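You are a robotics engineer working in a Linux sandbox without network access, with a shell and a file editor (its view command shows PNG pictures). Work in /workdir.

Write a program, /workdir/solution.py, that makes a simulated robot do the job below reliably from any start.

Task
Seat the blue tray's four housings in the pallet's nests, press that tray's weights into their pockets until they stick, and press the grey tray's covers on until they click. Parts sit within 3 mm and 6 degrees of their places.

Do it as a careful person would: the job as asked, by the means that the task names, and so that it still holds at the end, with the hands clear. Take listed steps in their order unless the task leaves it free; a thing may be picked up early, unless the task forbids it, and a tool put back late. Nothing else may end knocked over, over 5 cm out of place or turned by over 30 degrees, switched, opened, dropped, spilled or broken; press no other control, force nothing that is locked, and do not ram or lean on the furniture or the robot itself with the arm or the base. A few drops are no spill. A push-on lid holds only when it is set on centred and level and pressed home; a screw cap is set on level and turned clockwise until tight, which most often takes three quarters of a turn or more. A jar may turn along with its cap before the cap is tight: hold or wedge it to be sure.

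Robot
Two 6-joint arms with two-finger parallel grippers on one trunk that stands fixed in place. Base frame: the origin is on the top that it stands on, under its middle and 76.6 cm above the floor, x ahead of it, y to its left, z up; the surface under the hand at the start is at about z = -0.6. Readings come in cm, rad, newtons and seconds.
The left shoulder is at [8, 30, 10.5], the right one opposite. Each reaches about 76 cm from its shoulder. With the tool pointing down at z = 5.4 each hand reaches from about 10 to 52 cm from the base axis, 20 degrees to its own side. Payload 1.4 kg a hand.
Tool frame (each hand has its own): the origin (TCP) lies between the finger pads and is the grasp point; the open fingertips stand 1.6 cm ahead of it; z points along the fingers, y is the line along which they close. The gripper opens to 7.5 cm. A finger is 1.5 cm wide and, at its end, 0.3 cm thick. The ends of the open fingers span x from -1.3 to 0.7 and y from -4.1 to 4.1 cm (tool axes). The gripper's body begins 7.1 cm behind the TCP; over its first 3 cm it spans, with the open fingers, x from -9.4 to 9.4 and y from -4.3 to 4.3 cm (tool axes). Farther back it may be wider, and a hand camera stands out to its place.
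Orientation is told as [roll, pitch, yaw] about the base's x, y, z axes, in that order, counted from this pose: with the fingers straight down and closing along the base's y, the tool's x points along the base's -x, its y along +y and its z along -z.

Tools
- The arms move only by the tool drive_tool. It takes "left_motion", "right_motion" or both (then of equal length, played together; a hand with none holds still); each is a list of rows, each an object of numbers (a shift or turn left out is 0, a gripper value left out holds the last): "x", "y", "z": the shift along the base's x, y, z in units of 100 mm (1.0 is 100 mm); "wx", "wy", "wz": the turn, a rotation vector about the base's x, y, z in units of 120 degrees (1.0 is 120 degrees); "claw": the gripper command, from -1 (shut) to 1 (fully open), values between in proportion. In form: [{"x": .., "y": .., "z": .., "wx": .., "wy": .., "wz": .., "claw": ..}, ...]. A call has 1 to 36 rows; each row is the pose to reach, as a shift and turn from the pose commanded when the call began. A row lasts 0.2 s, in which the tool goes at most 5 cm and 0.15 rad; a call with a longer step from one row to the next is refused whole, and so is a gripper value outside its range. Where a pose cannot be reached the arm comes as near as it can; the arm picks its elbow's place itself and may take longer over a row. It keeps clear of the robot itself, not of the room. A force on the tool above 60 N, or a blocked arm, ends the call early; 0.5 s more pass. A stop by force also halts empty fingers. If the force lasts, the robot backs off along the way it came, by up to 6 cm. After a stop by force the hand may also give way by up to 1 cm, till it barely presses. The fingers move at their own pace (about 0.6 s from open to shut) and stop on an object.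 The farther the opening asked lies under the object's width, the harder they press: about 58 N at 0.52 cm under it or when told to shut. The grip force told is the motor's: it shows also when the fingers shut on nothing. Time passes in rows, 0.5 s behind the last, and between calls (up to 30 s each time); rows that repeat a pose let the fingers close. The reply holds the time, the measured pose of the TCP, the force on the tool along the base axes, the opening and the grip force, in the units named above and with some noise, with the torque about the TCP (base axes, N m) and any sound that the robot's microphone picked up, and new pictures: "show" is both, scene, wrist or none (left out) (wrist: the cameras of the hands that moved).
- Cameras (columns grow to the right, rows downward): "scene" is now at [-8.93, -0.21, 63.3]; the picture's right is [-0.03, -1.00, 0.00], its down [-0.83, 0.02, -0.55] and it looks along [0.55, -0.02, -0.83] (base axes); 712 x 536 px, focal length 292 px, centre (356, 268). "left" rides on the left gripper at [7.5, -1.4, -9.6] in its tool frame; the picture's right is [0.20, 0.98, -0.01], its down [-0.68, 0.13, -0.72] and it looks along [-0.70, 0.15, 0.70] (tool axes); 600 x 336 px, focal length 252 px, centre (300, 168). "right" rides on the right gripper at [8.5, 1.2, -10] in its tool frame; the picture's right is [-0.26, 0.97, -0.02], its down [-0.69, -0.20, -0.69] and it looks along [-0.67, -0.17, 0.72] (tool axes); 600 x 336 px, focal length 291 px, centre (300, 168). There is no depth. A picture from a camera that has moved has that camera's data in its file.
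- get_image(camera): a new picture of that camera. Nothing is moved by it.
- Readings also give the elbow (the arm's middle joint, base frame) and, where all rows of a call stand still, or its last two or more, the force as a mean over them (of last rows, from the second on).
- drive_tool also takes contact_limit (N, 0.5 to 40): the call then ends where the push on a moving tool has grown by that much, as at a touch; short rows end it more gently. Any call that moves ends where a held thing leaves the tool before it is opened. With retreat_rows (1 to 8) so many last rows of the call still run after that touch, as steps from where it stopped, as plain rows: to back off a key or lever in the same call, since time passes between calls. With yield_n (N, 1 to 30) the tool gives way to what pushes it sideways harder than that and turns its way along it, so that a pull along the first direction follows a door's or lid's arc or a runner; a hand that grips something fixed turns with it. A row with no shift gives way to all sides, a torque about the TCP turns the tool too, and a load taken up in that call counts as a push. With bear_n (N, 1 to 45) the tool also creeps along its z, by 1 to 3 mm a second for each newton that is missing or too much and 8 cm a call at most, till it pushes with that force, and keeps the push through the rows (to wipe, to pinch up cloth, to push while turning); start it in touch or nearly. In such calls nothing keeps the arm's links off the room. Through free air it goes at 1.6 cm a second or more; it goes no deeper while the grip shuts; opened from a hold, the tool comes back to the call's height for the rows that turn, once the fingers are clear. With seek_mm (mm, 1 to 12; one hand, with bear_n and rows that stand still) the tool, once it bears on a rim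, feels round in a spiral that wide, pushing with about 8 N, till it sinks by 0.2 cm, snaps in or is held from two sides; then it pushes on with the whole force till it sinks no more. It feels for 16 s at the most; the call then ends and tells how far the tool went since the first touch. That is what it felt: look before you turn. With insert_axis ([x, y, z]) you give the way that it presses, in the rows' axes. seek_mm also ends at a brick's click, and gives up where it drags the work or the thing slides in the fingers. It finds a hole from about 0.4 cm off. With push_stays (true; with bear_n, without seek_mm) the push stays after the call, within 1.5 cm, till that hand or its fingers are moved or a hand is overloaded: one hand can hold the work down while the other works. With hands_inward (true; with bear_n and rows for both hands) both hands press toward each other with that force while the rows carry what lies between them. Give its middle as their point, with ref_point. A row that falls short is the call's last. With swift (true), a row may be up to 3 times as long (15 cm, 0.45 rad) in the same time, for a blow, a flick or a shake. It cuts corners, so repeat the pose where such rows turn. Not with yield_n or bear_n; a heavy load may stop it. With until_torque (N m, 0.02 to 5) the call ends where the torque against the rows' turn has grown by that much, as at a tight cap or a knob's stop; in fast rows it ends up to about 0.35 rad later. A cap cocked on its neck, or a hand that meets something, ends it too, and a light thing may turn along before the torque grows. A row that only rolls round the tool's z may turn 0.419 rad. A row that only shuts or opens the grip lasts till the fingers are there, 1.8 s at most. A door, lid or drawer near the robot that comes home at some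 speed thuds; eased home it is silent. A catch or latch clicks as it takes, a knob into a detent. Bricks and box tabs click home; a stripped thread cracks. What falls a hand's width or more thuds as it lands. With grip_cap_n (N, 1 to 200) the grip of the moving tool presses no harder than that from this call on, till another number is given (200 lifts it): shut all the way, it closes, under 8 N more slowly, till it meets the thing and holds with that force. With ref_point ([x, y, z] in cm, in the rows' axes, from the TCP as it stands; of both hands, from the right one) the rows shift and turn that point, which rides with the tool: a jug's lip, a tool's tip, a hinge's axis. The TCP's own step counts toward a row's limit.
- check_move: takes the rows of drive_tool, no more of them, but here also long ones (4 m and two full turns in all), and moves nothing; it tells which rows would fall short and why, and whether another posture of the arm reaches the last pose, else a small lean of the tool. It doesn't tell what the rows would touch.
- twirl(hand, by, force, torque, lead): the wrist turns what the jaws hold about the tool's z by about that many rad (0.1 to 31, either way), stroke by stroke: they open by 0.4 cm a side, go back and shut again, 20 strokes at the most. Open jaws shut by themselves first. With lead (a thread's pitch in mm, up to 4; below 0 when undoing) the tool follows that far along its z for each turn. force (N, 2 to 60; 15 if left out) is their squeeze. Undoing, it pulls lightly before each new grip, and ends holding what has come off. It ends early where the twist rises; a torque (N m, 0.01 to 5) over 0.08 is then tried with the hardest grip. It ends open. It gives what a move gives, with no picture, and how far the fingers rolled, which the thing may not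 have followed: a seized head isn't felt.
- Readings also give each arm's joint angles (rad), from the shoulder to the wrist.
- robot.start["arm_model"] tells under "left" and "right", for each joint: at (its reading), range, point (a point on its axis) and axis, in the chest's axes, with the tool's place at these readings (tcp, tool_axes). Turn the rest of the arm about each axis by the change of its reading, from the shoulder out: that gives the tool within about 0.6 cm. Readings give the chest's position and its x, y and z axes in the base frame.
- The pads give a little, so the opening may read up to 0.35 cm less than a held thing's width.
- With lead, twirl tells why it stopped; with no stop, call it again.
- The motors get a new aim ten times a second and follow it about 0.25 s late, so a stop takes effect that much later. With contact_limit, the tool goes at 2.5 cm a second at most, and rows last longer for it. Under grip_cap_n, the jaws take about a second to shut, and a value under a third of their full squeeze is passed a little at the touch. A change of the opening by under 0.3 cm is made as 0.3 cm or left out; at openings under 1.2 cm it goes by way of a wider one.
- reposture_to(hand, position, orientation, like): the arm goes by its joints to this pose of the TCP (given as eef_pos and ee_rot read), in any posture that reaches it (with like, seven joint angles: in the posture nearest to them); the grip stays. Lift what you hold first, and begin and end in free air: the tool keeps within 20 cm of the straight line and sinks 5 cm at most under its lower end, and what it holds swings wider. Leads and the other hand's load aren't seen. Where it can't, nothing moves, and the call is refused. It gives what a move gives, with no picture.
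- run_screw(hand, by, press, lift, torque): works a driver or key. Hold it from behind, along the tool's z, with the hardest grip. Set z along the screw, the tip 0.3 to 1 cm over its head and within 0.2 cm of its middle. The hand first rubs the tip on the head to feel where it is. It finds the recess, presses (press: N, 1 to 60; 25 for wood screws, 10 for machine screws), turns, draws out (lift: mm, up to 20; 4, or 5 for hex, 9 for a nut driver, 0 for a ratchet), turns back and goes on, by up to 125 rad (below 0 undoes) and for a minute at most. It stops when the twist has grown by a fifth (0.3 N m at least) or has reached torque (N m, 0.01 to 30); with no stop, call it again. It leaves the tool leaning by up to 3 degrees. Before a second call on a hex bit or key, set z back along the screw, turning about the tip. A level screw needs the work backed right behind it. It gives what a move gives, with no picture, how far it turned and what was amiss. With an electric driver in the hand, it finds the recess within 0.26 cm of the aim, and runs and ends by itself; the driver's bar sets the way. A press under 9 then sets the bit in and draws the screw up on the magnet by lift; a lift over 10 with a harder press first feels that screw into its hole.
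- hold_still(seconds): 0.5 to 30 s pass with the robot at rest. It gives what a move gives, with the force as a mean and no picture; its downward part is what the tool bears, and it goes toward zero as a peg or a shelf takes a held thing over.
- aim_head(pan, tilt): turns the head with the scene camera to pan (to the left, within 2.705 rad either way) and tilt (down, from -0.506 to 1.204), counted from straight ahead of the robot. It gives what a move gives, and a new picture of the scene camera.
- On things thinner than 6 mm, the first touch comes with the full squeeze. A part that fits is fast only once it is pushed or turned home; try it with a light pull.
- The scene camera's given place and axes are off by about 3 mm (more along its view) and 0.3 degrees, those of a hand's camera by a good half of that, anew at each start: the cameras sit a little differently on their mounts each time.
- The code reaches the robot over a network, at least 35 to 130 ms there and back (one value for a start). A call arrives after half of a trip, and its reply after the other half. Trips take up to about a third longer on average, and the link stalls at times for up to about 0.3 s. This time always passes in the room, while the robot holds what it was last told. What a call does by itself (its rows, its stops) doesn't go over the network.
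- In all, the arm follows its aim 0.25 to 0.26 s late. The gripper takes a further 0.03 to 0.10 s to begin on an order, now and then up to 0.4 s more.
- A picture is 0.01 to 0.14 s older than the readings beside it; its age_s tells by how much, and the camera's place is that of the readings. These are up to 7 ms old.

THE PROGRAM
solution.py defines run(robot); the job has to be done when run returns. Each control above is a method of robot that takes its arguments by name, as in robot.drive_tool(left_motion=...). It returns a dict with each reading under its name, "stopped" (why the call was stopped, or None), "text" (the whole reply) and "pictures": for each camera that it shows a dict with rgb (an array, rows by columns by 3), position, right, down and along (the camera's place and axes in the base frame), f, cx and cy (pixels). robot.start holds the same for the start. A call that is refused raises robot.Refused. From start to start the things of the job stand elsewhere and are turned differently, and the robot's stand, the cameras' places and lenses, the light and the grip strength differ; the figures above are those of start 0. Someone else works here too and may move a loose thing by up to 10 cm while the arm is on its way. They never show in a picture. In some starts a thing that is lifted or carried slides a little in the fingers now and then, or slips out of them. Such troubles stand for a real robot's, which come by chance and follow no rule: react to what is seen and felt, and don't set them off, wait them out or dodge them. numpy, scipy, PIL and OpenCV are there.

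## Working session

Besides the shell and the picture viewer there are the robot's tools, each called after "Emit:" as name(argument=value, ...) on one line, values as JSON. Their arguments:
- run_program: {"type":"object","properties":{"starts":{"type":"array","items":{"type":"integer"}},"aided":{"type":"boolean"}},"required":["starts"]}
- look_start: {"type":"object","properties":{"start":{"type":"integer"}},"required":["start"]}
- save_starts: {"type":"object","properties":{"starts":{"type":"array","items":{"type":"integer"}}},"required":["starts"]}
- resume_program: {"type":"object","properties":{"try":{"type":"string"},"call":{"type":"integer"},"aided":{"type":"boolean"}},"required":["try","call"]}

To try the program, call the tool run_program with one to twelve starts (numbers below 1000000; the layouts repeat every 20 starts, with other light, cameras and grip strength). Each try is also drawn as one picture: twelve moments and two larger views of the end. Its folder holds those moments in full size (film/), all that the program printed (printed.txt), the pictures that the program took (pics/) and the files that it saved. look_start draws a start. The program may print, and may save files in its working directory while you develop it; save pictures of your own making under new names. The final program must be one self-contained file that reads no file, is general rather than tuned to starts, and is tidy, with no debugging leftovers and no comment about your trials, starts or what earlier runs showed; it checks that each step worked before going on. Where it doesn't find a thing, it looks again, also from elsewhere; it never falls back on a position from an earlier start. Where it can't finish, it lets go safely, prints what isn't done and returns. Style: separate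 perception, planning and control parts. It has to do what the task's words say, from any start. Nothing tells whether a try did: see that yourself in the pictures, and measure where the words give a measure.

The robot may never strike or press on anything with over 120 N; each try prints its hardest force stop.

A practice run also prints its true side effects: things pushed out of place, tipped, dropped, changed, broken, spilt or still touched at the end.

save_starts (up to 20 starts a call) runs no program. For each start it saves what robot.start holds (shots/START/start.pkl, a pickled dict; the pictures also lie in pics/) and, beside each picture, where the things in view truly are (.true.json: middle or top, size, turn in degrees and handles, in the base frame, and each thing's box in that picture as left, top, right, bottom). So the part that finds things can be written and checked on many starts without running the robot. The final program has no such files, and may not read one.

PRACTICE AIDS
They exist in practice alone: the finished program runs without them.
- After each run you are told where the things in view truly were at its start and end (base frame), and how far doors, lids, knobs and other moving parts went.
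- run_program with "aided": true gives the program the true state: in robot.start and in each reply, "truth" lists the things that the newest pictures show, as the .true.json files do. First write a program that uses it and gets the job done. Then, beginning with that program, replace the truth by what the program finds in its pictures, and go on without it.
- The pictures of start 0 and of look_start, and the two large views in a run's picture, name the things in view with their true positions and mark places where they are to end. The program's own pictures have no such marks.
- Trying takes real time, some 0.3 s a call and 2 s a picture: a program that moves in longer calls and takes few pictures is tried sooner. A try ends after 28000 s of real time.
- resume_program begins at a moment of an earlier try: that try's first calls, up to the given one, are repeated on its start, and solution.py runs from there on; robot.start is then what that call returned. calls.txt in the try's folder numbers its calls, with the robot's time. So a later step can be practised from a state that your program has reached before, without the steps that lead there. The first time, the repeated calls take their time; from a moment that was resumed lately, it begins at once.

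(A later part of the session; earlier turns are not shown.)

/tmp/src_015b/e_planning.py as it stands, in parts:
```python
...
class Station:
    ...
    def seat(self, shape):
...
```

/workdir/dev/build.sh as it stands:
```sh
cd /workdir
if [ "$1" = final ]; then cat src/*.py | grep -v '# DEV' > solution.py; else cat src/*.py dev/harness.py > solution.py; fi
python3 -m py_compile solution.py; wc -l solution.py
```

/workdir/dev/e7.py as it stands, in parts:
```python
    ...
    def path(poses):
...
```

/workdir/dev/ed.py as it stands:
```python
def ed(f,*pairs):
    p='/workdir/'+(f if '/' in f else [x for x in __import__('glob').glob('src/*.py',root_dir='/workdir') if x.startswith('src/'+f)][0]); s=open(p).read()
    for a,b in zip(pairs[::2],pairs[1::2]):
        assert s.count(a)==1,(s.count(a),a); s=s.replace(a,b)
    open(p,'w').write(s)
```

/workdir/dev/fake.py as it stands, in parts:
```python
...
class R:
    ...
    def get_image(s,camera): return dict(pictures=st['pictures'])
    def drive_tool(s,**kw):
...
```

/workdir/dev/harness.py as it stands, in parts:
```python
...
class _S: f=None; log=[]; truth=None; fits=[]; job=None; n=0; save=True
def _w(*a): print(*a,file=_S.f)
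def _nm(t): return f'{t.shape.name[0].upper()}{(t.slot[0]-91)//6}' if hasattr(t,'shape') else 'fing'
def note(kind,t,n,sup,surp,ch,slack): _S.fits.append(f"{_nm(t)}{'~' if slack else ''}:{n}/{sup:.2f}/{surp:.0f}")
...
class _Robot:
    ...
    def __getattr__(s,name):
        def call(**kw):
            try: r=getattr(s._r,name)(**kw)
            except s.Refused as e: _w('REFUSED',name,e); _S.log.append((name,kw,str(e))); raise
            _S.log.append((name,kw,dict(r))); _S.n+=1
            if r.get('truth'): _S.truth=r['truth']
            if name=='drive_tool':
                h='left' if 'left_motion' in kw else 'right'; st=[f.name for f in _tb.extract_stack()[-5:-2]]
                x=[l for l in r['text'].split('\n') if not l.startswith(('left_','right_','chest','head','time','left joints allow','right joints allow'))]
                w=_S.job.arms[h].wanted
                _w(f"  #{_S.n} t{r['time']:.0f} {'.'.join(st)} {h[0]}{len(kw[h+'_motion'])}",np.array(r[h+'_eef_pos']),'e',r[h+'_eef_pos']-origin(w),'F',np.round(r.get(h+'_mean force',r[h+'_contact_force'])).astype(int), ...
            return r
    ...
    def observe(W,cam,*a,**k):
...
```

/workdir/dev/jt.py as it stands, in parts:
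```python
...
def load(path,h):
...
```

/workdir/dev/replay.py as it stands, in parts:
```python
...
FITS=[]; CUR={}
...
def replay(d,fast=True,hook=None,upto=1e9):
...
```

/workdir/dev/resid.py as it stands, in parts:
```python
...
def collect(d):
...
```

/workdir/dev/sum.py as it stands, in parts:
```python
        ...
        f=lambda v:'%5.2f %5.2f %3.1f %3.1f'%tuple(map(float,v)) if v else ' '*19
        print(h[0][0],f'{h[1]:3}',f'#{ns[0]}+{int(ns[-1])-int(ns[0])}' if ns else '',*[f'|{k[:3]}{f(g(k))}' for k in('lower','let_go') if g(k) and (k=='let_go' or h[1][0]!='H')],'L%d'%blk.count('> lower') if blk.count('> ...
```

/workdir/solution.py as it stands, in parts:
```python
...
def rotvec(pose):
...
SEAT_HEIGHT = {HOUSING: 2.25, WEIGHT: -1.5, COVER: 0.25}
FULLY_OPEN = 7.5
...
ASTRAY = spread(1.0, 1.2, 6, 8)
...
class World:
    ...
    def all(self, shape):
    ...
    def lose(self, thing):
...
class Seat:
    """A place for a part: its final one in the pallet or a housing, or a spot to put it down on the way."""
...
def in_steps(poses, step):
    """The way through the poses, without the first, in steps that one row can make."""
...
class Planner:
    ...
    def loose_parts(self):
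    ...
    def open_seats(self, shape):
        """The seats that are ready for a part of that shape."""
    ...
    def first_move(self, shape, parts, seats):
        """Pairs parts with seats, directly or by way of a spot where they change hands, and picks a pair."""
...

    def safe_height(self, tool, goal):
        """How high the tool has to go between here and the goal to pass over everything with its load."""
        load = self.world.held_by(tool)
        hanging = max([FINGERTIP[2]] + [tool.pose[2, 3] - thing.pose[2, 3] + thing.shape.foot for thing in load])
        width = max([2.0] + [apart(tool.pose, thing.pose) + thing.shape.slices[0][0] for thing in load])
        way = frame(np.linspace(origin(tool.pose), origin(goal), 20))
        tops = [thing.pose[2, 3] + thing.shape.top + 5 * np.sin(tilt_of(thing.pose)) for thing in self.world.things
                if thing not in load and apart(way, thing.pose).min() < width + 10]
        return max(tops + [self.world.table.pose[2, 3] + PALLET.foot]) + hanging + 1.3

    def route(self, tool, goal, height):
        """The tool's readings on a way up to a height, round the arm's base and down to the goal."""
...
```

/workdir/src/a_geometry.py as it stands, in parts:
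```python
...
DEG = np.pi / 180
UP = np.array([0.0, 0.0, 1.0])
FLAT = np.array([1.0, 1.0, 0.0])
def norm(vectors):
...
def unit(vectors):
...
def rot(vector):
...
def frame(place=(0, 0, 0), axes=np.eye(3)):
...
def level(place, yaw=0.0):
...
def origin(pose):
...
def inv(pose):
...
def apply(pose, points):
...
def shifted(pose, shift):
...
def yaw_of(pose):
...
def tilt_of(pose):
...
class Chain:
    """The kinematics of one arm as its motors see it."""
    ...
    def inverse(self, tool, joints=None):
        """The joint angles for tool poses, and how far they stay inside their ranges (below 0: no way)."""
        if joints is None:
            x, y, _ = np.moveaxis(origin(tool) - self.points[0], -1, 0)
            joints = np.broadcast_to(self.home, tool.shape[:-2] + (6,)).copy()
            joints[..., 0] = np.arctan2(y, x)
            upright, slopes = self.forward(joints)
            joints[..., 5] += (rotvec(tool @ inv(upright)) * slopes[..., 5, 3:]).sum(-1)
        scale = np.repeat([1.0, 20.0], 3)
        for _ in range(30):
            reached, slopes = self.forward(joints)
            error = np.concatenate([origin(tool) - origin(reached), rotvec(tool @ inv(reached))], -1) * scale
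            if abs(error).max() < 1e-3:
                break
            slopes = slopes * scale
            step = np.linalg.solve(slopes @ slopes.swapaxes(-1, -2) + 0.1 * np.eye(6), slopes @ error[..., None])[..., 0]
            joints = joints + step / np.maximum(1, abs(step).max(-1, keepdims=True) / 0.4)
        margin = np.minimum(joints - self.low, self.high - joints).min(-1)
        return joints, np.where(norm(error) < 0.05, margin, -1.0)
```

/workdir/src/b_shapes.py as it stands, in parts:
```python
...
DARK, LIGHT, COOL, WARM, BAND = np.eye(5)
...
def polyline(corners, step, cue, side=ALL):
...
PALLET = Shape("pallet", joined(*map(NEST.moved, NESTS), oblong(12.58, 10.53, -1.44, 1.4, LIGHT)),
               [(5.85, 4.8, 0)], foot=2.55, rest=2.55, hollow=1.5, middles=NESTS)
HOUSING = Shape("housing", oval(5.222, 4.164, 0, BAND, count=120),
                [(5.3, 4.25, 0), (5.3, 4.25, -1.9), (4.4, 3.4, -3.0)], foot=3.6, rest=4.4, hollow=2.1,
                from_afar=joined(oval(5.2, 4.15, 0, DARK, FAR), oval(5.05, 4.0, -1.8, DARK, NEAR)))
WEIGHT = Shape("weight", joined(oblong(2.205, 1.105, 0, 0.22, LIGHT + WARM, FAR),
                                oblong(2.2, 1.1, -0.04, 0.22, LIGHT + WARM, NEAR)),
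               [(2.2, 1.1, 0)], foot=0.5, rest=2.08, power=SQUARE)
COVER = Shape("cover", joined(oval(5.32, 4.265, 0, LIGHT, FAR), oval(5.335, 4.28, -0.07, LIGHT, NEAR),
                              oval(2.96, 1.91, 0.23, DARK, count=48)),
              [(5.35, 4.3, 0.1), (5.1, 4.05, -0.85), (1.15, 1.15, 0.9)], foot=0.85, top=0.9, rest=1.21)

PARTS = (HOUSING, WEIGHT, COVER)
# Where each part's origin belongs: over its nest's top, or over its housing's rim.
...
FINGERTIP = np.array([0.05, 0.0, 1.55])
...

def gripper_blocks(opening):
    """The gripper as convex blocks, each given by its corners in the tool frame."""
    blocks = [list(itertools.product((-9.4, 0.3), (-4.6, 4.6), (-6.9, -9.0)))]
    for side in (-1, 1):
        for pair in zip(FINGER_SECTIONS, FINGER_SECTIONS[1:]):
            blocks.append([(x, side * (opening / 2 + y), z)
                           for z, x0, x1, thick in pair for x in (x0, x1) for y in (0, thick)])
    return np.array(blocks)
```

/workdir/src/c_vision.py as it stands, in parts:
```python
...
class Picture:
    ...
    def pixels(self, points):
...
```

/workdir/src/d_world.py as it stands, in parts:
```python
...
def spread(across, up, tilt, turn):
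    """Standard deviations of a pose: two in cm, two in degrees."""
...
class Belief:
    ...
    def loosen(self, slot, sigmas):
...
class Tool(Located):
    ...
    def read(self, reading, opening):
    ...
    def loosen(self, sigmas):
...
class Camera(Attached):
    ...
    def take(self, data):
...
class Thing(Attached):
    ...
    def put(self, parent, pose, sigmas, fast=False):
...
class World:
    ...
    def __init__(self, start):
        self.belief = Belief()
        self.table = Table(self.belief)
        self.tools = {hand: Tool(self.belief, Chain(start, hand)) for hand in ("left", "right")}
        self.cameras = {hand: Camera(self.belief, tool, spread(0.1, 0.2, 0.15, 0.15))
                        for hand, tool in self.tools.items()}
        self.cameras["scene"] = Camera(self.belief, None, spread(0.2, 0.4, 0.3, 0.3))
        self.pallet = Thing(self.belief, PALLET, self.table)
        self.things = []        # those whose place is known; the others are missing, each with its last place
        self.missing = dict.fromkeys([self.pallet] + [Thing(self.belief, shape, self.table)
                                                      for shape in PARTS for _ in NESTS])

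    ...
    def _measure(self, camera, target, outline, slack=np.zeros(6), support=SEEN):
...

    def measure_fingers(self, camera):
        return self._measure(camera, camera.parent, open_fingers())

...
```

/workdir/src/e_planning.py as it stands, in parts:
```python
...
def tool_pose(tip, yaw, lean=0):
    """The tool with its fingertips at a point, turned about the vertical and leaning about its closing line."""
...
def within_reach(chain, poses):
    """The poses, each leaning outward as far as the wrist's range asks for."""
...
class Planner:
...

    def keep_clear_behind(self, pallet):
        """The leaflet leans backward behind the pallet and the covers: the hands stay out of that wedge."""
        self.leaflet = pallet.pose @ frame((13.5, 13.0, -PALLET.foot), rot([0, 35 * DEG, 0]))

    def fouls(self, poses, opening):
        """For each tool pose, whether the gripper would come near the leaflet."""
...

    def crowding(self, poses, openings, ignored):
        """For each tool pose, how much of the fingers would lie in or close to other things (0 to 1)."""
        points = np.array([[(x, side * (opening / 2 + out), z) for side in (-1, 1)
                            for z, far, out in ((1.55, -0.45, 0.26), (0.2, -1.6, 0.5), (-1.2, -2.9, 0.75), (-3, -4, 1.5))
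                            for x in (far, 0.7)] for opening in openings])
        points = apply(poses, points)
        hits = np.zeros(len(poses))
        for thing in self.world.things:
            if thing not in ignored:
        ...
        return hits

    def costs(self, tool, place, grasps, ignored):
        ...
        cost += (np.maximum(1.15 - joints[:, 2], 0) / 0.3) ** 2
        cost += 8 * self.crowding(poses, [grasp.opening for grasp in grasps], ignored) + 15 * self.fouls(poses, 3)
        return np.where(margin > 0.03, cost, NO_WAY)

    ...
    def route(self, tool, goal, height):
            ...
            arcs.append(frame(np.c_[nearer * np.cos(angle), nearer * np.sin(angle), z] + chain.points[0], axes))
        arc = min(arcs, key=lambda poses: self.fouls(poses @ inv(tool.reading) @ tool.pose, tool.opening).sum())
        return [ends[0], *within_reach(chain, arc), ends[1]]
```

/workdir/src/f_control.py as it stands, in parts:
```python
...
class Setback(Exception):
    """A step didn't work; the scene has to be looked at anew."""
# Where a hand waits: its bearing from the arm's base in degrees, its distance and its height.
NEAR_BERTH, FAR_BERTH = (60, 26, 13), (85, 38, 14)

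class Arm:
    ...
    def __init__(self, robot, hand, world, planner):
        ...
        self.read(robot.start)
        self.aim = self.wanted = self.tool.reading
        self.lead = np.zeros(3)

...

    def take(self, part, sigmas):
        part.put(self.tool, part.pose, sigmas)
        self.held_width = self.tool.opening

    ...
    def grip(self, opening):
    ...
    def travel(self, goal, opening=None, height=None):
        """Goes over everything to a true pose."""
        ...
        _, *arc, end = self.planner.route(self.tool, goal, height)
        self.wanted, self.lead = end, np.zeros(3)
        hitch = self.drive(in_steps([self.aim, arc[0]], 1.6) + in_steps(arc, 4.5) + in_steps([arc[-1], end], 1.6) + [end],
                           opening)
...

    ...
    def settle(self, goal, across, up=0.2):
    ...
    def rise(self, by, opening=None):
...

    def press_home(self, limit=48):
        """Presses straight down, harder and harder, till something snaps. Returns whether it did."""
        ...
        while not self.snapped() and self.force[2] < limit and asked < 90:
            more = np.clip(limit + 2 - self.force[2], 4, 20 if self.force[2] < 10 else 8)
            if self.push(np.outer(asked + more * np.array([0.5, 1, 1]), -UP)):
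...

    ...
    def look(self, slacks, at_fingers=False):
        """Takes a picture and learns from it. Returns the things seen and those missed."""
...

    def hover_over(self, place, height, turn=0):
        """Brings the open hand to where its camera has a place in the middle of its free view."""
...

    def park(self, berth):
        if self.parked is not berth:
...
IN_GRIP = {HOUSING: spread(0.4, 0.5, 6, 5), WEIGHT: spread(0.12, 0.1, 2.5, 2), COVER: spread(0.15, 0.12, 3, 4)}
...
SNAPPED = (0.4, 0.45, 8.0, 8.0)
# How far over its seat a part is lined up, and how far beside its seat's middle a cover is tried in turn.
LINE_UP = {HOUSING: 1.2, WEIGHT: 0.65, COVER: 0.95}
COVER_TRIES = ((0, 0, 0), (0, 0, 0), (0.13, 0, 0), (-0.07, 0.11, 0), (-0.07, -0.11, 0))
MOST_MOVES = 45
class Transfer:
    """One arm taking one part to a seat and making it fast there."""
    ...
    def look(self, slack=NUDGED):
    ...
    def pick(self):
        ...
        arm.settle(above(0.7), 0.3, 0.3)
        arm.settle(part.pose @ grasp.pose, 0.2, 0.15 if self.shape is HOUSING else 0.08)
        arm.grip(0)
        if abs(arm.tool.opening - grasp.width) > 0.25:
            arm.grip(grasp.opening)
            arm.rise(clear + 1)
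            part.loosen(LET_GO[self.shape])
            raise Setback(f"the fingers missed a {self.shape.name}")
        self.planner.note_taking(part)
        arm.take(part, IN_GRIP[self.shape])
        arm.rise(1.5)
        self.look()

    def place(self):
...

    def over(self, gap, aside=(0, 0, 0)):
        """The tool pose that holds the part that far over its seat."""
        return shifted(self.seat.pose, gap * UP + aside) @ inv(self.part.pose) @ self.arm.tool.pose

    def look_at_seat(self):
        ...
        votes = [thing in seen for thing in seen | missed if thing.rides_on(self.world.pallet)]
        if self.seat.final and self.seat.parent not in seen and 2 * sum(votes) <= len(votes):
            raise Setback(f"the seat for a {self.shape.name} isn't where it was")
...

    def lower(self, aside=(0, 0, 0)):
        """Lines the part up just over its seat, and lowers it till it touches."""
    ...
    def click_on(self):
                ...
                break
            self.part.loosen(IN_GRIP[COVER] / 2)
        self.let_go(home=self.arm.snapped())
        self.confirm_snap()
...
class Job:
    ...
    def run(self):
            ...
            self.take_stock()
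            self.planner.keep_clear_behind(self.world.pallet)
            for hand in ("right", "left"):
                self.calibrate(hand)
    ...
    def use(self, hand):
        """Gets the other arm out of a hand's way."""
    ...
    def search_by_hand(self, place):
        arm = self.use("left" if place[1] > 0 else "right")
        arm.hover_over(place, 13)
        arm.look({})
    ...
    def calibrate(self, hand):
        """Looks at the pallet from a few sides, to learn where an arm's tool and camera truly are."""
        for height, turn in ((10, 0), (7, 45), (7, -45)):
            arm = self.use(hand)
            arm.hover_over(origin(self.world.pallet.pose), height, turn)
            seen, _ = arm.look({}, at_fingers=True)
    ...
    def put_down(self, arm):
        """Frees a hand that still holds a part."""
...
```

```bash
cd /workdir && export OMP_NUM_THREADS=1 && python3 - <<'E'
import sys; sys.path.insert(0,'/workdir/dev')
from replay import *
st=pickle.load(open('shots/3/start.pkl','rb')); ch=Chain(st,'left')
for b in(0,60,85):
  for r in(26,34,38,44):
    tip=ch.points[0]*FLAT+rot(b*DEG*UP)@[r,0,14]; P=tool_pose(tip,b); q,m=ch.inverse(P); Q=within_reach(ch,P[None])[0]
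    if b!=60: print(b,r,q,m,'tilt %.0f'%(tilt_of(Q)/DEG),ch.inverse(Q)[0])
L=pickle.load(open('runs/016_start3/log.pkl','rb')); print(np.array([[x[k] for k in('x','y','z','wx','wy','wz')] for x in L[4][1]['left_motion']])[::5], L[4][2]['left_joint angles'])
E
```

```text
0 26 [-0.    0.13  1.57  1.45  1.57 -0.  ] 0.09074987691285097 tilt 0 [-0.    0.13  1.57  1.45  1.57 -0.  ]
0 34 [-0.    0.46  1.13  1.55  1.57 -0.  ] -0.012846377803504394 tilt 2 [-0.    0.43  1.18  1.5   1.57 -0.  ]
0 38 [-0.    0.69  0.77  1.68  1.57 -0.  ] -0.14540423787939738 tilt 6 [-0.    0.55  0.99  1.51  1.57 -0.  ]
0 44 [-0.    0.9   0.47  1.77  1.57 -0.  ] -1.0 tilt 13 [-0.    0.72  0.69  1.49  1.57 -0.  ]
85 26 [ 1.66 -1.39  1.37  3.16  1.57  3.14] -1.6244762900759364 tilt 76 [ 1.66 -1.55  2.74  3.27  1.57  3.14]
85 34 [ 1.66 -1.21  0.77  3.58  1.57  3.14] -2.040254352847642 tilt 76 [ 1.66 -1.85  2.56  3.75  1.57  3.14]
85 38 [ 1.66 -0.9   0.06  3.99  1.57  3.14] -1.0 tilt 76 [ 1.66 -1.92  2.44  3.94  1.57  3.14]
85 44 [ 1.66 -0.97  0.08  4.03  1.57  3.14] -1.0 tilt 76 [ 1.66 -1.96  2.22  4.2   1.57  3.14]
[[ 0.01 -0.   -0.01 -0.    0.    0.  ]
 [-0.02  0.12 -0.   -0.03  0.07 -0.2 ]
 [-0.06  0.24  0.   -0.01  0.22 -0.38]
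 [-0.11  0.37  0.01 -0.04  0.41 -0.55]
 [-0.16  0.49  0.02 -0.09  0.59 -0.75]
 [-0.22  0.61  0.03  0.05  0.79 -0.85]
 [-0.26  0.69  0.04  0.28  1.02 -0.71]
 [-0.28  0.71  0.04  0.45  1.19 -0.34]] [-0.604, -0.072, 0.0, 2.552, 0.23, 2.855, -2.011]
```

```bash
cd /workdir && export OMP_NUM_THREADS=1 && python3 - <<'E'
import sys; sys.path.insert(0,'dev')
from ed import ed
ed('a','joints[..., 0] = np.arctan2(y, x)','joints[..., 0] += np.arctan2(y, x) * self.axes[0, 2]')
ed('b','''PARTS = (''','''# The leaflet stands behind the pallet and leans backward; its origin is its lower left corner.
LEAFLET_WIDTH, LEAFLET_RISE = 42.0, np.array([18.6, 0.0, 26.4])
LEAFLET = polyline([(0, 0, 0), (0, -LEAFLET_WIDTH, 0), LEAFLET_RISE - (0, LEAFLET_WIDTH, 0), LEAFLET_RISE, (0, 0, 0)],
                   1.0, LIGHT)

PARTS = (''','''def gripper_blocks(''','''def hand_hull():
    """Points all over the hand above its fingers: its rail, body, camera and wrist."""
    boxes = (((-9.4, -7, 7, 9.4), (-2.5, 2.5), (-7, -10)), ((-4.3, 0, 4.3), (-6, -3, 3, 6), (-5.5, -9)),
             ((7, 11), (-3.5, 3.5), (-9, -13)), ((-4, 0, 4), (-4, 0, 4), (-13, -17, -21)))
    return np.array([point for box in boxes for point in itertools.product(*box)])


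def gripper_blocks(''')
ed('d','''        self.things = []  ''','''        self.leaflet = Thing(self.belief, None, self.table)
        self.things = []  ''','''    def measure_fingers(''','''    def measure_leaflet(self, camera):
        self.leaflet.put(self.table, self.pallet.pose @ frame((15.3, 11.5, -PALLET.foot)), spread(1.2, 0.05, 0.2, 2.5))
        self._measure(camera, self.leaflet, LEAFLET, support=0.4)

    def measure_fingers(''')
s=open('src/e_planning.py').read()
a,b=s.index('    def keep_clear_behind'),s.index('    def crowding')
s=s[:a]+'''    def fouls(self, poses):
        """For each tool pose, by how much the hand would come too near the leaflet."""
        if self.leaflet is None:
            return np.zeros(len(poses))
        points = apply(inv(self.leaflet) @ poses, hand_hull())
        before = points @ unit(np.cross(LEAFLET_RISE, (0, 1, 0)))
        beside = abs(points[..., 1] + LEAFLET_WIDTH / 2) - LEAFLET_WIDTH / 2
        return np.maximum(1.5 - np.maximum(before, beside).min(-1), 0)

'''+s[b:]
open('src/e_planning.py','w').write(s)
ed('e','15 * self.fouls(poses, 3)','3 * self.fouls(poses) ** 2','@ tool.pose, tool.opening).sum()','@ tool.pose).sum()')
ed('f','''            self.planner.keep_clear_behind(self.world.pallet)
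''','''            self.world.measure_leaflet(self.world.cameras["scene"])
            self.planner.leaflet = self.world.leaflet.pose
''','''        if self.seat.final and self.seat.parent not in seen and 2 * sum(votes) <= len(votes):''',
'''        if self.seat.final and self.seat.parent not in seen and 2 * sum(votes) < len(votes):''',
'''        arm.settle(part.pose @ grasp.pose, 0.2, 0.15 if self.shape is HOUSING else 0.08)
        arm.grip(0)
        if abs(arm.tool.opening - grasp.width) > 0.25:
            arm.grip(grasp.opening)
            arm.rise(clear + 1)
''','''        if not self.close_on(grasp):
            arm.rise(clear + 1)
''','''        arm.take(part, IN_GRIP[self.shape])
        arm.rise(1.5)
        self.look()
''','''        arm.take(part, grasp, IN_GRIP[self.shape])
        arm.rise(1.5)
        self.look()

    def close_on(self, grasp):
        """Grips the part; goes higher where the fingers catch what lies beside it, and deeper where they miss it."""
        arm = self.arm
        lift = 0.14 if self.shape is WEIGHT and isinstance(self.part.parent, Thing) else 0.0
        for _ in range(3):
            arm.settle(shifted(self.part.pose @ grasp.pose, lift * UP), 0.2, 0.15 if self.shape is HOUSING else 0.06)
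            arm.grip(0)
            excess = arm.tool.opening - grasp.width
            if abs(excess) < 0.22:
                return True
            arm.grip(grasp.opening)
            lift += 0.13 * np.sign(excess)
        return False
''','''    def take(self, part, sigmas):
        part.put(self.tool, part.pose, sigmas)
''','''    def take(self, part, grasp, sigmas):
        """Notes that a part is held now, centred between the fingers."""
        tool = self.tool.pose
        off_centre = origin(inv(tool) @ part.pose @ grasp.pose @ frame(FINGERTIP))[1]
        part.put(self.tool, shifted(part.pose, -off_centre * tool[:3, 1]), sigmas)
''','''((0, 0, 0), (0, 0, 0), (0.13, 0, 0), (-0.07, 0.11, 0), (-0.07, -0.11, 0))''','''((0, 0), (0, 0), (-0.16, 0), (0.16, 0), (0, 0.14), (0, -0.14))''',
'''a cover is tried in turn.''','''a cover is tried (tool axes).''',
'''gap, aside=(0, 0, 0)):''','''gap, aside=(0, 0)):''','''lower(self, aside=(0, 0, 0))''','''lower(self, aside=(0, 0))''',
'''        return shifted(self.seat.pose, gap * UP + aside) @ inv(self.part.pose) @ self.arm.tool.pose
''','''        tool = self.arm.tool.pose
        return shifted(self.seat.pose, gap * UP + tool[:3, :2] @ aside * FLAT) @ inv(self.part.pose) @ tool
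''','''            self.part.loosen(IN_GRIP[COVER] / 2)
        self.let_go''','''            if aside is not COVER_TRIES[-1]:
                self.arm.rise(2.5)
                self.part.loosen(IN_GRIP[COVER] / 2)
                self.look_at_seat()
        self.let_go''','limit=48','limit=46','self.force[2], 4, 20','self.force[2], 3, 20',
'''        self.wanted, self.lead = end, np.zeros(3)
''','''        if self.tool.chain.inverse(np.array([*arc[1:], end]))[1].min() < -0.1:
            raise Setback(f"the {self.hand} arm can't get there")
        self.wanted, self.lead = end, np.zeros(3)
''','(85, 38, 14)','(85, 37, 13)')
ed('dev/harness.py',"'chest','head',","'chest','head','stops so',","if hasattr(t,'shape') else 'fing'","if getattr(t,'shape',0) else 'leaf' if hasattr(t,'shape') else 'fing'")
ed('dev/sum.py',"('snap' in blk)","('heard: snap' in blk)","'STOP'*","*re.findall('(leant).*to (\\d+)',blk)[:1],'STOP'*")
E
cat > dev/leaf.py <<'E'
import sys; sys.path.insert(0,'/workdir/dev')
from replay import *
for d in sys.argv[1:]:
    J,_=replay(d,upto=3); W=J.world; W.measure_leaflet(W.cameras['scene']); T={}
    for nm,kw,r in pickle.load(open(d+'/log.pkl','rb')):
        for x in (r.get('truth') or []) if isinstance(r,dict) else []: T.setdefault(x['name'],x)
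    l=T['leaflet']; c=apply(W.leaflet.pose,[(9.65,-21,13.25)])[0]
    print(d[-9:],'%.2f'%FITS[-1]['sup'],c-l['centre'],'%.1f'%(yaw_of(W.leaflet.pose)/DEG-90-l['yaw']),[t.shape.name for t in W.missing])
E
python3 dev/leaf.py runs/01[56]_start*
```

```text
15_start0 0.67 [-2.37 -1.03  0.07] 0.3 []
5_start10 0.62 [ 0.85 -1.08  0.18] 0.1 []
5_start14 0.64 [ 0.69 -1.05 -0.48] -0.2 []
15_start7 0.59 [ 0.69 -1.12  0.01] -0.5 []
6_start14 0.64 [ 0.69 -1.05 -0.48] -0.2 []
16_start2 0.58 [ 0.79 -0.76 -0.66] -0.0 []
16_start3 0.62 [ 0.4  -0.97 -0.13] 0.6 ['cover']
16_start4 0.66 [ 0.54 -1.34 -0.34] -0.1 []
16_start6 0.66 [-2.8  -0.52 -0.42] 0.5 []
16_start8 0.61 [ 1.3  -0.87 -0.54] 0.4 []
```

```bash
cd /workdir && export OMP_NUM_THREADS=1 && cat >> dev/leaf.py <<'E'
    cam=W.cameras['scene']; P=level(l['centre'],(l['yaw']+90)*DEG)@frame((-9.65,21,-13.25)); k=3; im=cv2.resize(np.clip(cam.picture.rgb,0,255).astype(np.uint8),None,fx=k,fy=k,interpolation=cv2.INTER_CUBIC)
    px=cam.picture.pixels(apply(inv(cam.pose)@P,LEAFLET.points))
    for u in px: cv2.circle(im,tuple(np.round((u+.5)*k-.5).astype(int).tolist()),1,(255,0,0),-1)
    c=((px.min(0)+px.max(0))/2*k).astype(int); CUR.setdefault('t',[]).append(cv2.getRectSubPix(im,(700,480),tuple(map(float,c))))
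cv2.imwrite('v/a.png',np.hstack(CUR['t'][:2])[...,::-1])
E
python3 dev/leaf.py runs/016_start{6,8}
```

```text
16_start6 0.66 [-2.8  -0.52 -0.42] 0.5 []Traceback (most recent call last):
  File "/workdir/dev/leaf.py", line 4, in <module>
    J,_=replay(d,upto=3); W=J.world; W.measure_leaflet(W.cameras['scene']); T={}
        ~~~~~~^^^^^^^^^^
  File "/workdir/dev/replay.py", line 38, in replay
    if W.missing and c=='scene': W.search(cam)
                                 ~~~~~~~~^^^^^
  File "<string>", line 881, in search
  File "<string>", line 872, in search_pallet
  File "<string>", line 857, in identify
  File "<string>", line 783, in measure
  File "<string>", line 773, in _measure
  File "/workdir/dev/replay.py", line 7, in note
    def note(fit,t,n,sup,surp,ch,slack): FITS.append(dict(fit=fit,t=t,npts=n,sup=sup,surp=surp,ch=ch,dev=Fit.dev,held=isinstance(getattr(t,'parent',0),Tool),seated=isinstance(getattr(t,'parent',0),Thing),**CUR))
                                                     ~~~~^^^^^^^^^^^^^^^^^^^^^^^^^^^^^^^^^^^^^^^^^^^^^^^^^^^^^^^^^^^^^^^^^^^^^^^^^^^^^^^^^^^^^^^^^^^^^^^^^^^^^^^^^^^^^^^^^^^^^^^^^^^^^^^^^^^^^^^^^^^^^^^^^^^^^^^^^
TypeError: dict() got multiple values for keyword argument 't'
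```

View /workdir/v/a.png

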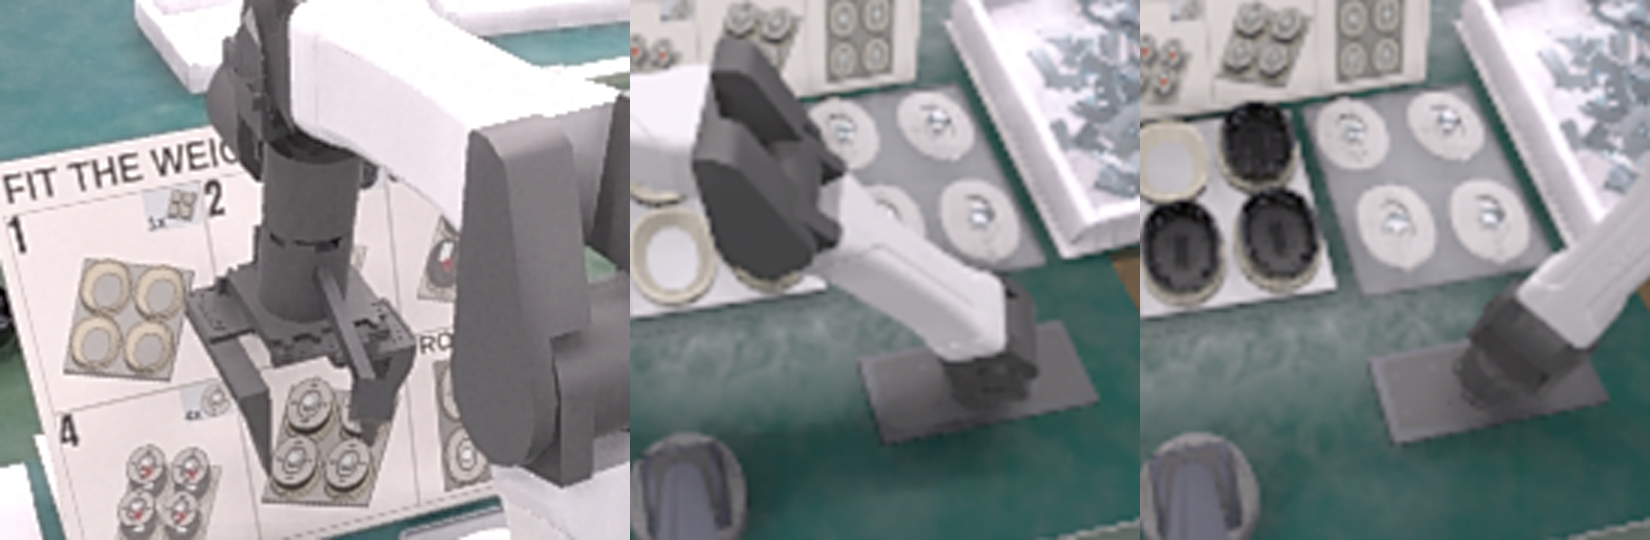

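```bash
cd /workdir && export OMP_NUM_THREADS=1 && sed -i "s/CUR.setdefault('t'/CUR.setdefault('tt'/; s/CUR\['t'\]/CUR['tt']/" dev/leaf.py && rm v/a.png && python3 dev/leaf.py runs/016_start{6,8}
```

```text
16_start6 0.66 [-2.8  -0.52 -0.42] 0.5 []
16_start8 0.61 [ 1.3  -0.87 -0.54] 0.4 []
```

View /workdir/v/a.png

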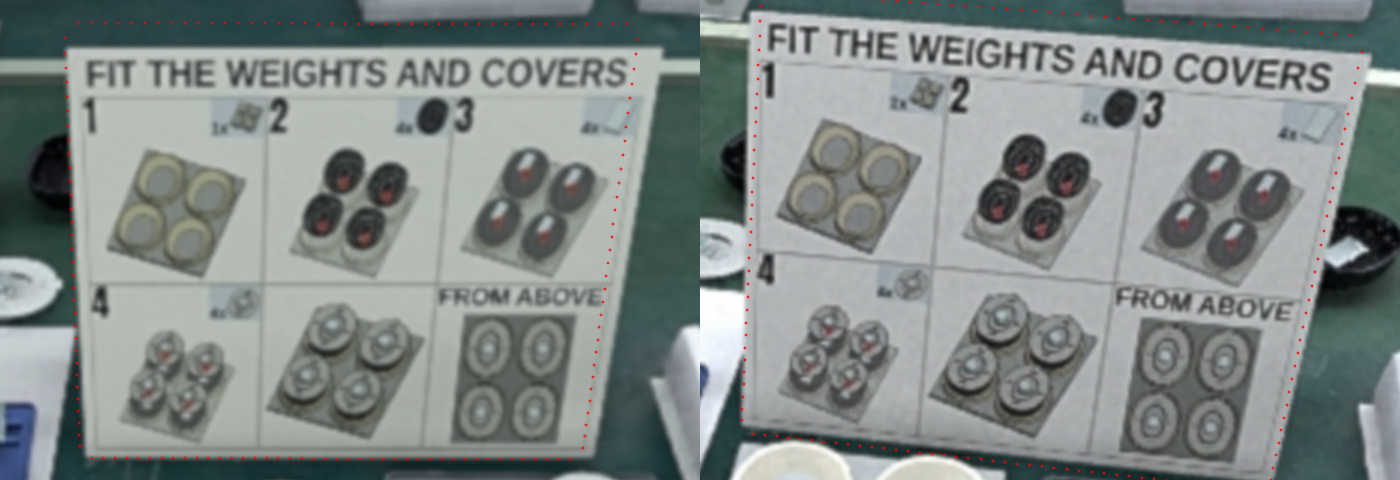

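```bash
cd /workdir && export OMP_NUM_THREADS=1 && for r in 13.6 15.2; do SUB="18.6, 0.0, 26.4|$r, 0.0, 26.4" python3 dev/leaf.py runs/015_start{0,10} runs/016_start{3,6,8}; done
```

```text
15_start0 0.88 [ 2.4  -0.64  0.16] 0.6 []
5_start10 0.92 [ 2.32 -1.29  0.24] 0.6 []
16_start3 0.84 [ 1.84 -1.11 -0.04] 1.2 ['cover']
16_start6 0.88 [ 2.01 -0.5  -0.35] 0.6 []
16_start8 0.83 [ 2.92 -0.73 -0.41] 1.2 []
15_start0 0.97 [ 0.31 -0.99  0.14] -1.4 []
5_start10 0.78 [ 0.88 -0.81  0.19] 0.1 []
16_start3 0.93 [ 0.05  0.07 -0.11] -0.6 ['cover']
16_start6 0.88 [-0.1  -0.66 -0.33] -1.3 []
16_start8 0.79 [ 1.32 -0.47 -0.43] 0.2 []
```

```bash
cd /workdir && export OMP_NUM_THREADS=1 && sed -i 's/18.6, 0.0, 26.4/15.2, 0.0, 26.4/' src/b_shapes.py && cat > dev/slips.py <<'E'
import sys,pickle,numpy as np,re
np.set_printoptions(precision=1,suppress=True,linewidth=200)
for d in sys.argv[1:]:
    if 'left the tool' not in open(d+'/out.txt').read(): continue
    L=pickle.load(open(d+'/log.pkl','rb'))
    for n,(nm,kw,r) in enumerate(L):
        if isinstance(r,dict) and 'left the tool' in str(r.get('stopped')):
            h=list(kw)[0][:-7]; P=lambda T:[x for x in T if x['name'] in('speaker housing','ballast weight','housing cover')]
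            b=[x[2] for x in L[:n] if x[2].get('truth')][-1]; a=[x[2] for x in L[n+1:] if x[2].get('truth') and x[0]=='get_image'][0]
            p0=min(P(b['truth']),key=lambda x:np.linalg.norm(np.array(x['centre'])-L[n-2][2][h+'_eef_pos']))
            old=[y['centre'] for x in L[:n] for y in P(x[2].get('truth') or [])]
            p1=max([x for x in P(a['truth']) if x['name']==p0['name']],key=lambda x:np.linalg.norm(np.array(old)-x['centre'],axis=1).min())
            print(d,n,p0['name'],'from',np.array(p0['centre']),'stop',np.array(r[h+'_eef_pos']),'lies',np.array(p1['centre']),'tilt',p1['tilt'])
E
python3 dev/slips.py runs/016_start*; python3 dev/sum.py runs/016_start14 | head -8
```

```text
runs/016_start14 46 speaker housing from [43.  25.6  3.3] stop [44.5 27.1 10.2] lies [43.6 25.7  2.4] tilt 0
runs/016_start2 196 ballast weight from [48.5 26.8  2.8] stop [37.9  6.1  8.3] lies [43.3 11.4  1. ] tilt 21
runs/016_start6 206 speaker housing from [27.8 31.1  2.9] stop [38.9 10.3  9.5] lies [38.5 14.6  2.1] tilt 7
== runs/016_start14 0.77/2 0.91/1 0.95/0 0.93/9 0.88/3 0.95/1
l H1  #17+19 |let 0.03  0.00 0.1 0.1   
l H4  #37+11   housing slipped out of the finge STOP
l H4  #49+21 |let 0.21 -0.08 8.5 5.6   
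r H4  #71+23 |let 0.01  0.02 0.1 1.1   
l H2  #95+18 |let 0.09  0.01 0.3 0.8   
l H3  #114+19 |let 0.10  0.01 0.3 0.7   
l W6  #134+126   fingers missed a weight. left arm didn't arrive (out of r ('leant', '5') /workdir/dev/sum.py:7: SyntaxWarning: invalid escape sequence '\d'
  print(h[0][0],f'{h[1]:3}',f'#{ns[0]}+{int(ns[-1])-int(ns[0])}' if ns else '',*[f'|{k[:3]}{f(g(k))}' for k in('lower','let_go') if g(k) and (k=='let_go' or h[1][0]!='H')],'L%d'%blk.count('> lower') if blk.count('> lower')>1 else '','snap'*('heard: snap' in blk),*[x[:32] for x in re.findall(r'PRINT Setback: (?:the |a )?(.*)',blk)][:2],*re.findall(r'heard: (?!snap)(.*)',blk),*re.findall('(leant).*to (\d+)',blk)[:1],'STOP'*len(re.findall('stopped',blk,re.I)))
```

```bash
cd /workdir && export OMP_NUM_THREADS=1 && sed -i "s/findall('(leant)/findall(r'(leant)/" dev/sum.py && python3 - <<'E'
import sys; sys.path.insert(0,'dev')
from ed import ed
s=open('src/f_control.py').read()
a,b=s.index('    def hover_over'),s.index('    def park')
s=s[:a]+'''    def face(self, place, distance, turn):
        goal = self.planner.viewpoint(self.camera, place, distance, turn)
        self.travel(goal, FULLY_OPEN, max(goal[2, 3], self.planner.safe_height(self.tool, goal)))

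'''+s[b:]
open('src/f_control.py','w').write(s)
ed('f','arm.hover_over(place, 13)','arm.face(place, 27, 0)','height, turn in ((10, 0), (7, 45), (7, -45))','distance, turn in ((24, 0), (21, 45), (21, -45))',
'arm.hover_over(origin(self.world.pallet.pose), height, turn)','arm.face(origin(self.world.pallet.pose), distance, turn)',
'''        self.aim = self.wanted''','''        self.camera.take(robot.start["pictures"][hand])
        self.aim = self.wanted''')
ed('e','''    def safe_height(''','''    def viewpoint(self, camera, place, distance, turn):
        """A tool pose, turned by so many degrees from the arm, at which its camera has a place in clear view."""
        tool = camera.parent
        x, y, _ = place - tool.chain.points[0]
        in_view = origin(inv(tool.pose) @ camera.pose @ frame(distance * unit(np.array([0, -0.25, 1]))))
        pose = tool_pose(place, np.arctan2(y, x) / DEG + turn)
        for _ in range(3):
            pose = within_reach(tool.chain, (frame(place, pose[:3, :3]) @ frame(-in_view))[None])[0]
        while self.fouls(pose[None])[0]:
            pose = shifted(pose, (-1, 0, 0.3))
        return pose

    def safe_height(''')
open('dev/collect.py','w').write('''
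# ---- drops parts on purpose and photographs them
def _drop(T,rng):
    arm=T.arm; goal=T.over(4.0); _,*arc,end=T.planner.route(arm.tool,goal,T.planner.safe_height(arm.tool,goal))
    up=in_steps([arm.aim,arc[0]],1.6); way=in_steps(arc,4.5); k=len(up)+int(rng.uniform(.2,1.0)*len(way)); aims=(up+way+[end]*3)[:k+2]
    moves=np.c_[(origin(np.array(aims))-origin(arm.aim))/10,rotvec(np.array(aims)@inv(arm.aim))/(120*DEG)]
    rows=[dict(zip(("x","y","z","wx","wy","wz"),m.tolist()),claw=-1. if i<k else float((arm.tool.opening+1.5)/3.75-1)) for i,m in enumerate(moves)]
    arm.read(arm.robot.drive_tool(**{arm.hand+'_motion':rows})); arm.aim=aims[-1]
    T.part.put(T.world.table,shifted(T.part.pose,origin(aims[k])-origin(aims[-1])),ASTRAY); T.world.lose(T.part)
def _assemble(self):
    W,P=self.world,self.planner; rng=np.random.default_rng(int(abs(origin(W.pallet.pose)[0])*1000)); out=[]
    plan=[(HOUSING,0)]*4+[(WEIGHT,1)]*4+[(COVER,1)]*4 if rng.random()<PLAN else [(HOUSING,0)]*int(rng.integers(0,3))+[(HOUSING,1)]*4
    for sh,drop in plan:
        parts=[p for p in P.loose_parts() if p.shape is sh]
        if not parts: continue
        seats=P.open_seats(HOUSING) if sh is HOUSING else [Seat(h,frame(SEAT_HEIGHT[sh]*UP)) for h in W.all(HOUSING)]
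        try:
            m=P.first_move(sh,parts,[seats[rng.integers(len(seats))]] if drop else seats)
            if not m: continue
            T=Transfer(self.use(m[0]),m[1],m[2]); T.pick()
            if not drop: T.place(); continue
            _drop(T,rng); last=W.missing.pop(T.part); views=[]
            for turn in(0,70,-70):
                T.arm.face(last*FLAT+origin(W.table.pose)+3*UP,25,turn); T.arm.look({}); views.append((_S.n,T.arm.hand,T.arm.camera.pose,T.arm.camera.picture.blocked))
            T.arm.park(NEAR_BERTH); c=W.cameras['scene']; c.take(self.robot.get_image(camera='scene')['pictures']['scene']); W.observe(c,{}); views.append((_S.n,'scene',c.pose,c.picture.blocked))
            out.append(dict(shape=sh.name,last=last,views=views,things=[(t.shape.name,t.pose) for t in W.things],table=W.table.pose,leaflet=P.leaflet,mean=W.belief.mean.copy())); _pk.dump(out,open('drops.pkl','wb'))
        except Setback as e:
            print('Setback',e)
            for a in self.arms.values(): self.put_down(a)
Job.assemble=_assemble
''')
E
cat > dev/build.sh <<'E'
cd /workdir
if [ "$1" = final ]; then cat src/*.py | grep -v '# DEV' > solution.py; else cat src/*.py dev/harness.py $1 > solution.py; echo "$2" >> solution.py; fi
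python3 -m py_compile solution.py; wc -l solution.py
E
sh dev/build.sh dev/collect.py PLAN=0.75; python3 dev/fake.py 7 | tail -3;  python3 dev/fake.py 14 | tail -3; grep "face" /tmp/fake/out.txt | cut -c1-70 | head -12
```

```text
1710 solution.py
Not done: 4 housing(s), 4 weight(s), 4 cover(s)
real 6 cpu 6
time 23.300000000000004 calls 9 0
Not done: 4 housing(s), 4 weight(s), 4 cover(s)
real 5 cpu 5
time 22.650000000000002 calls 8 0
  #4 t12 calibrate.face.travel r21 [29.35  1.22 12.46] e [ 0. -0.  0.]
  #6 t15 calibrate.face.travel r13 [ 1.54 15.51 12.06] e [ 0. -0.  0.]
```

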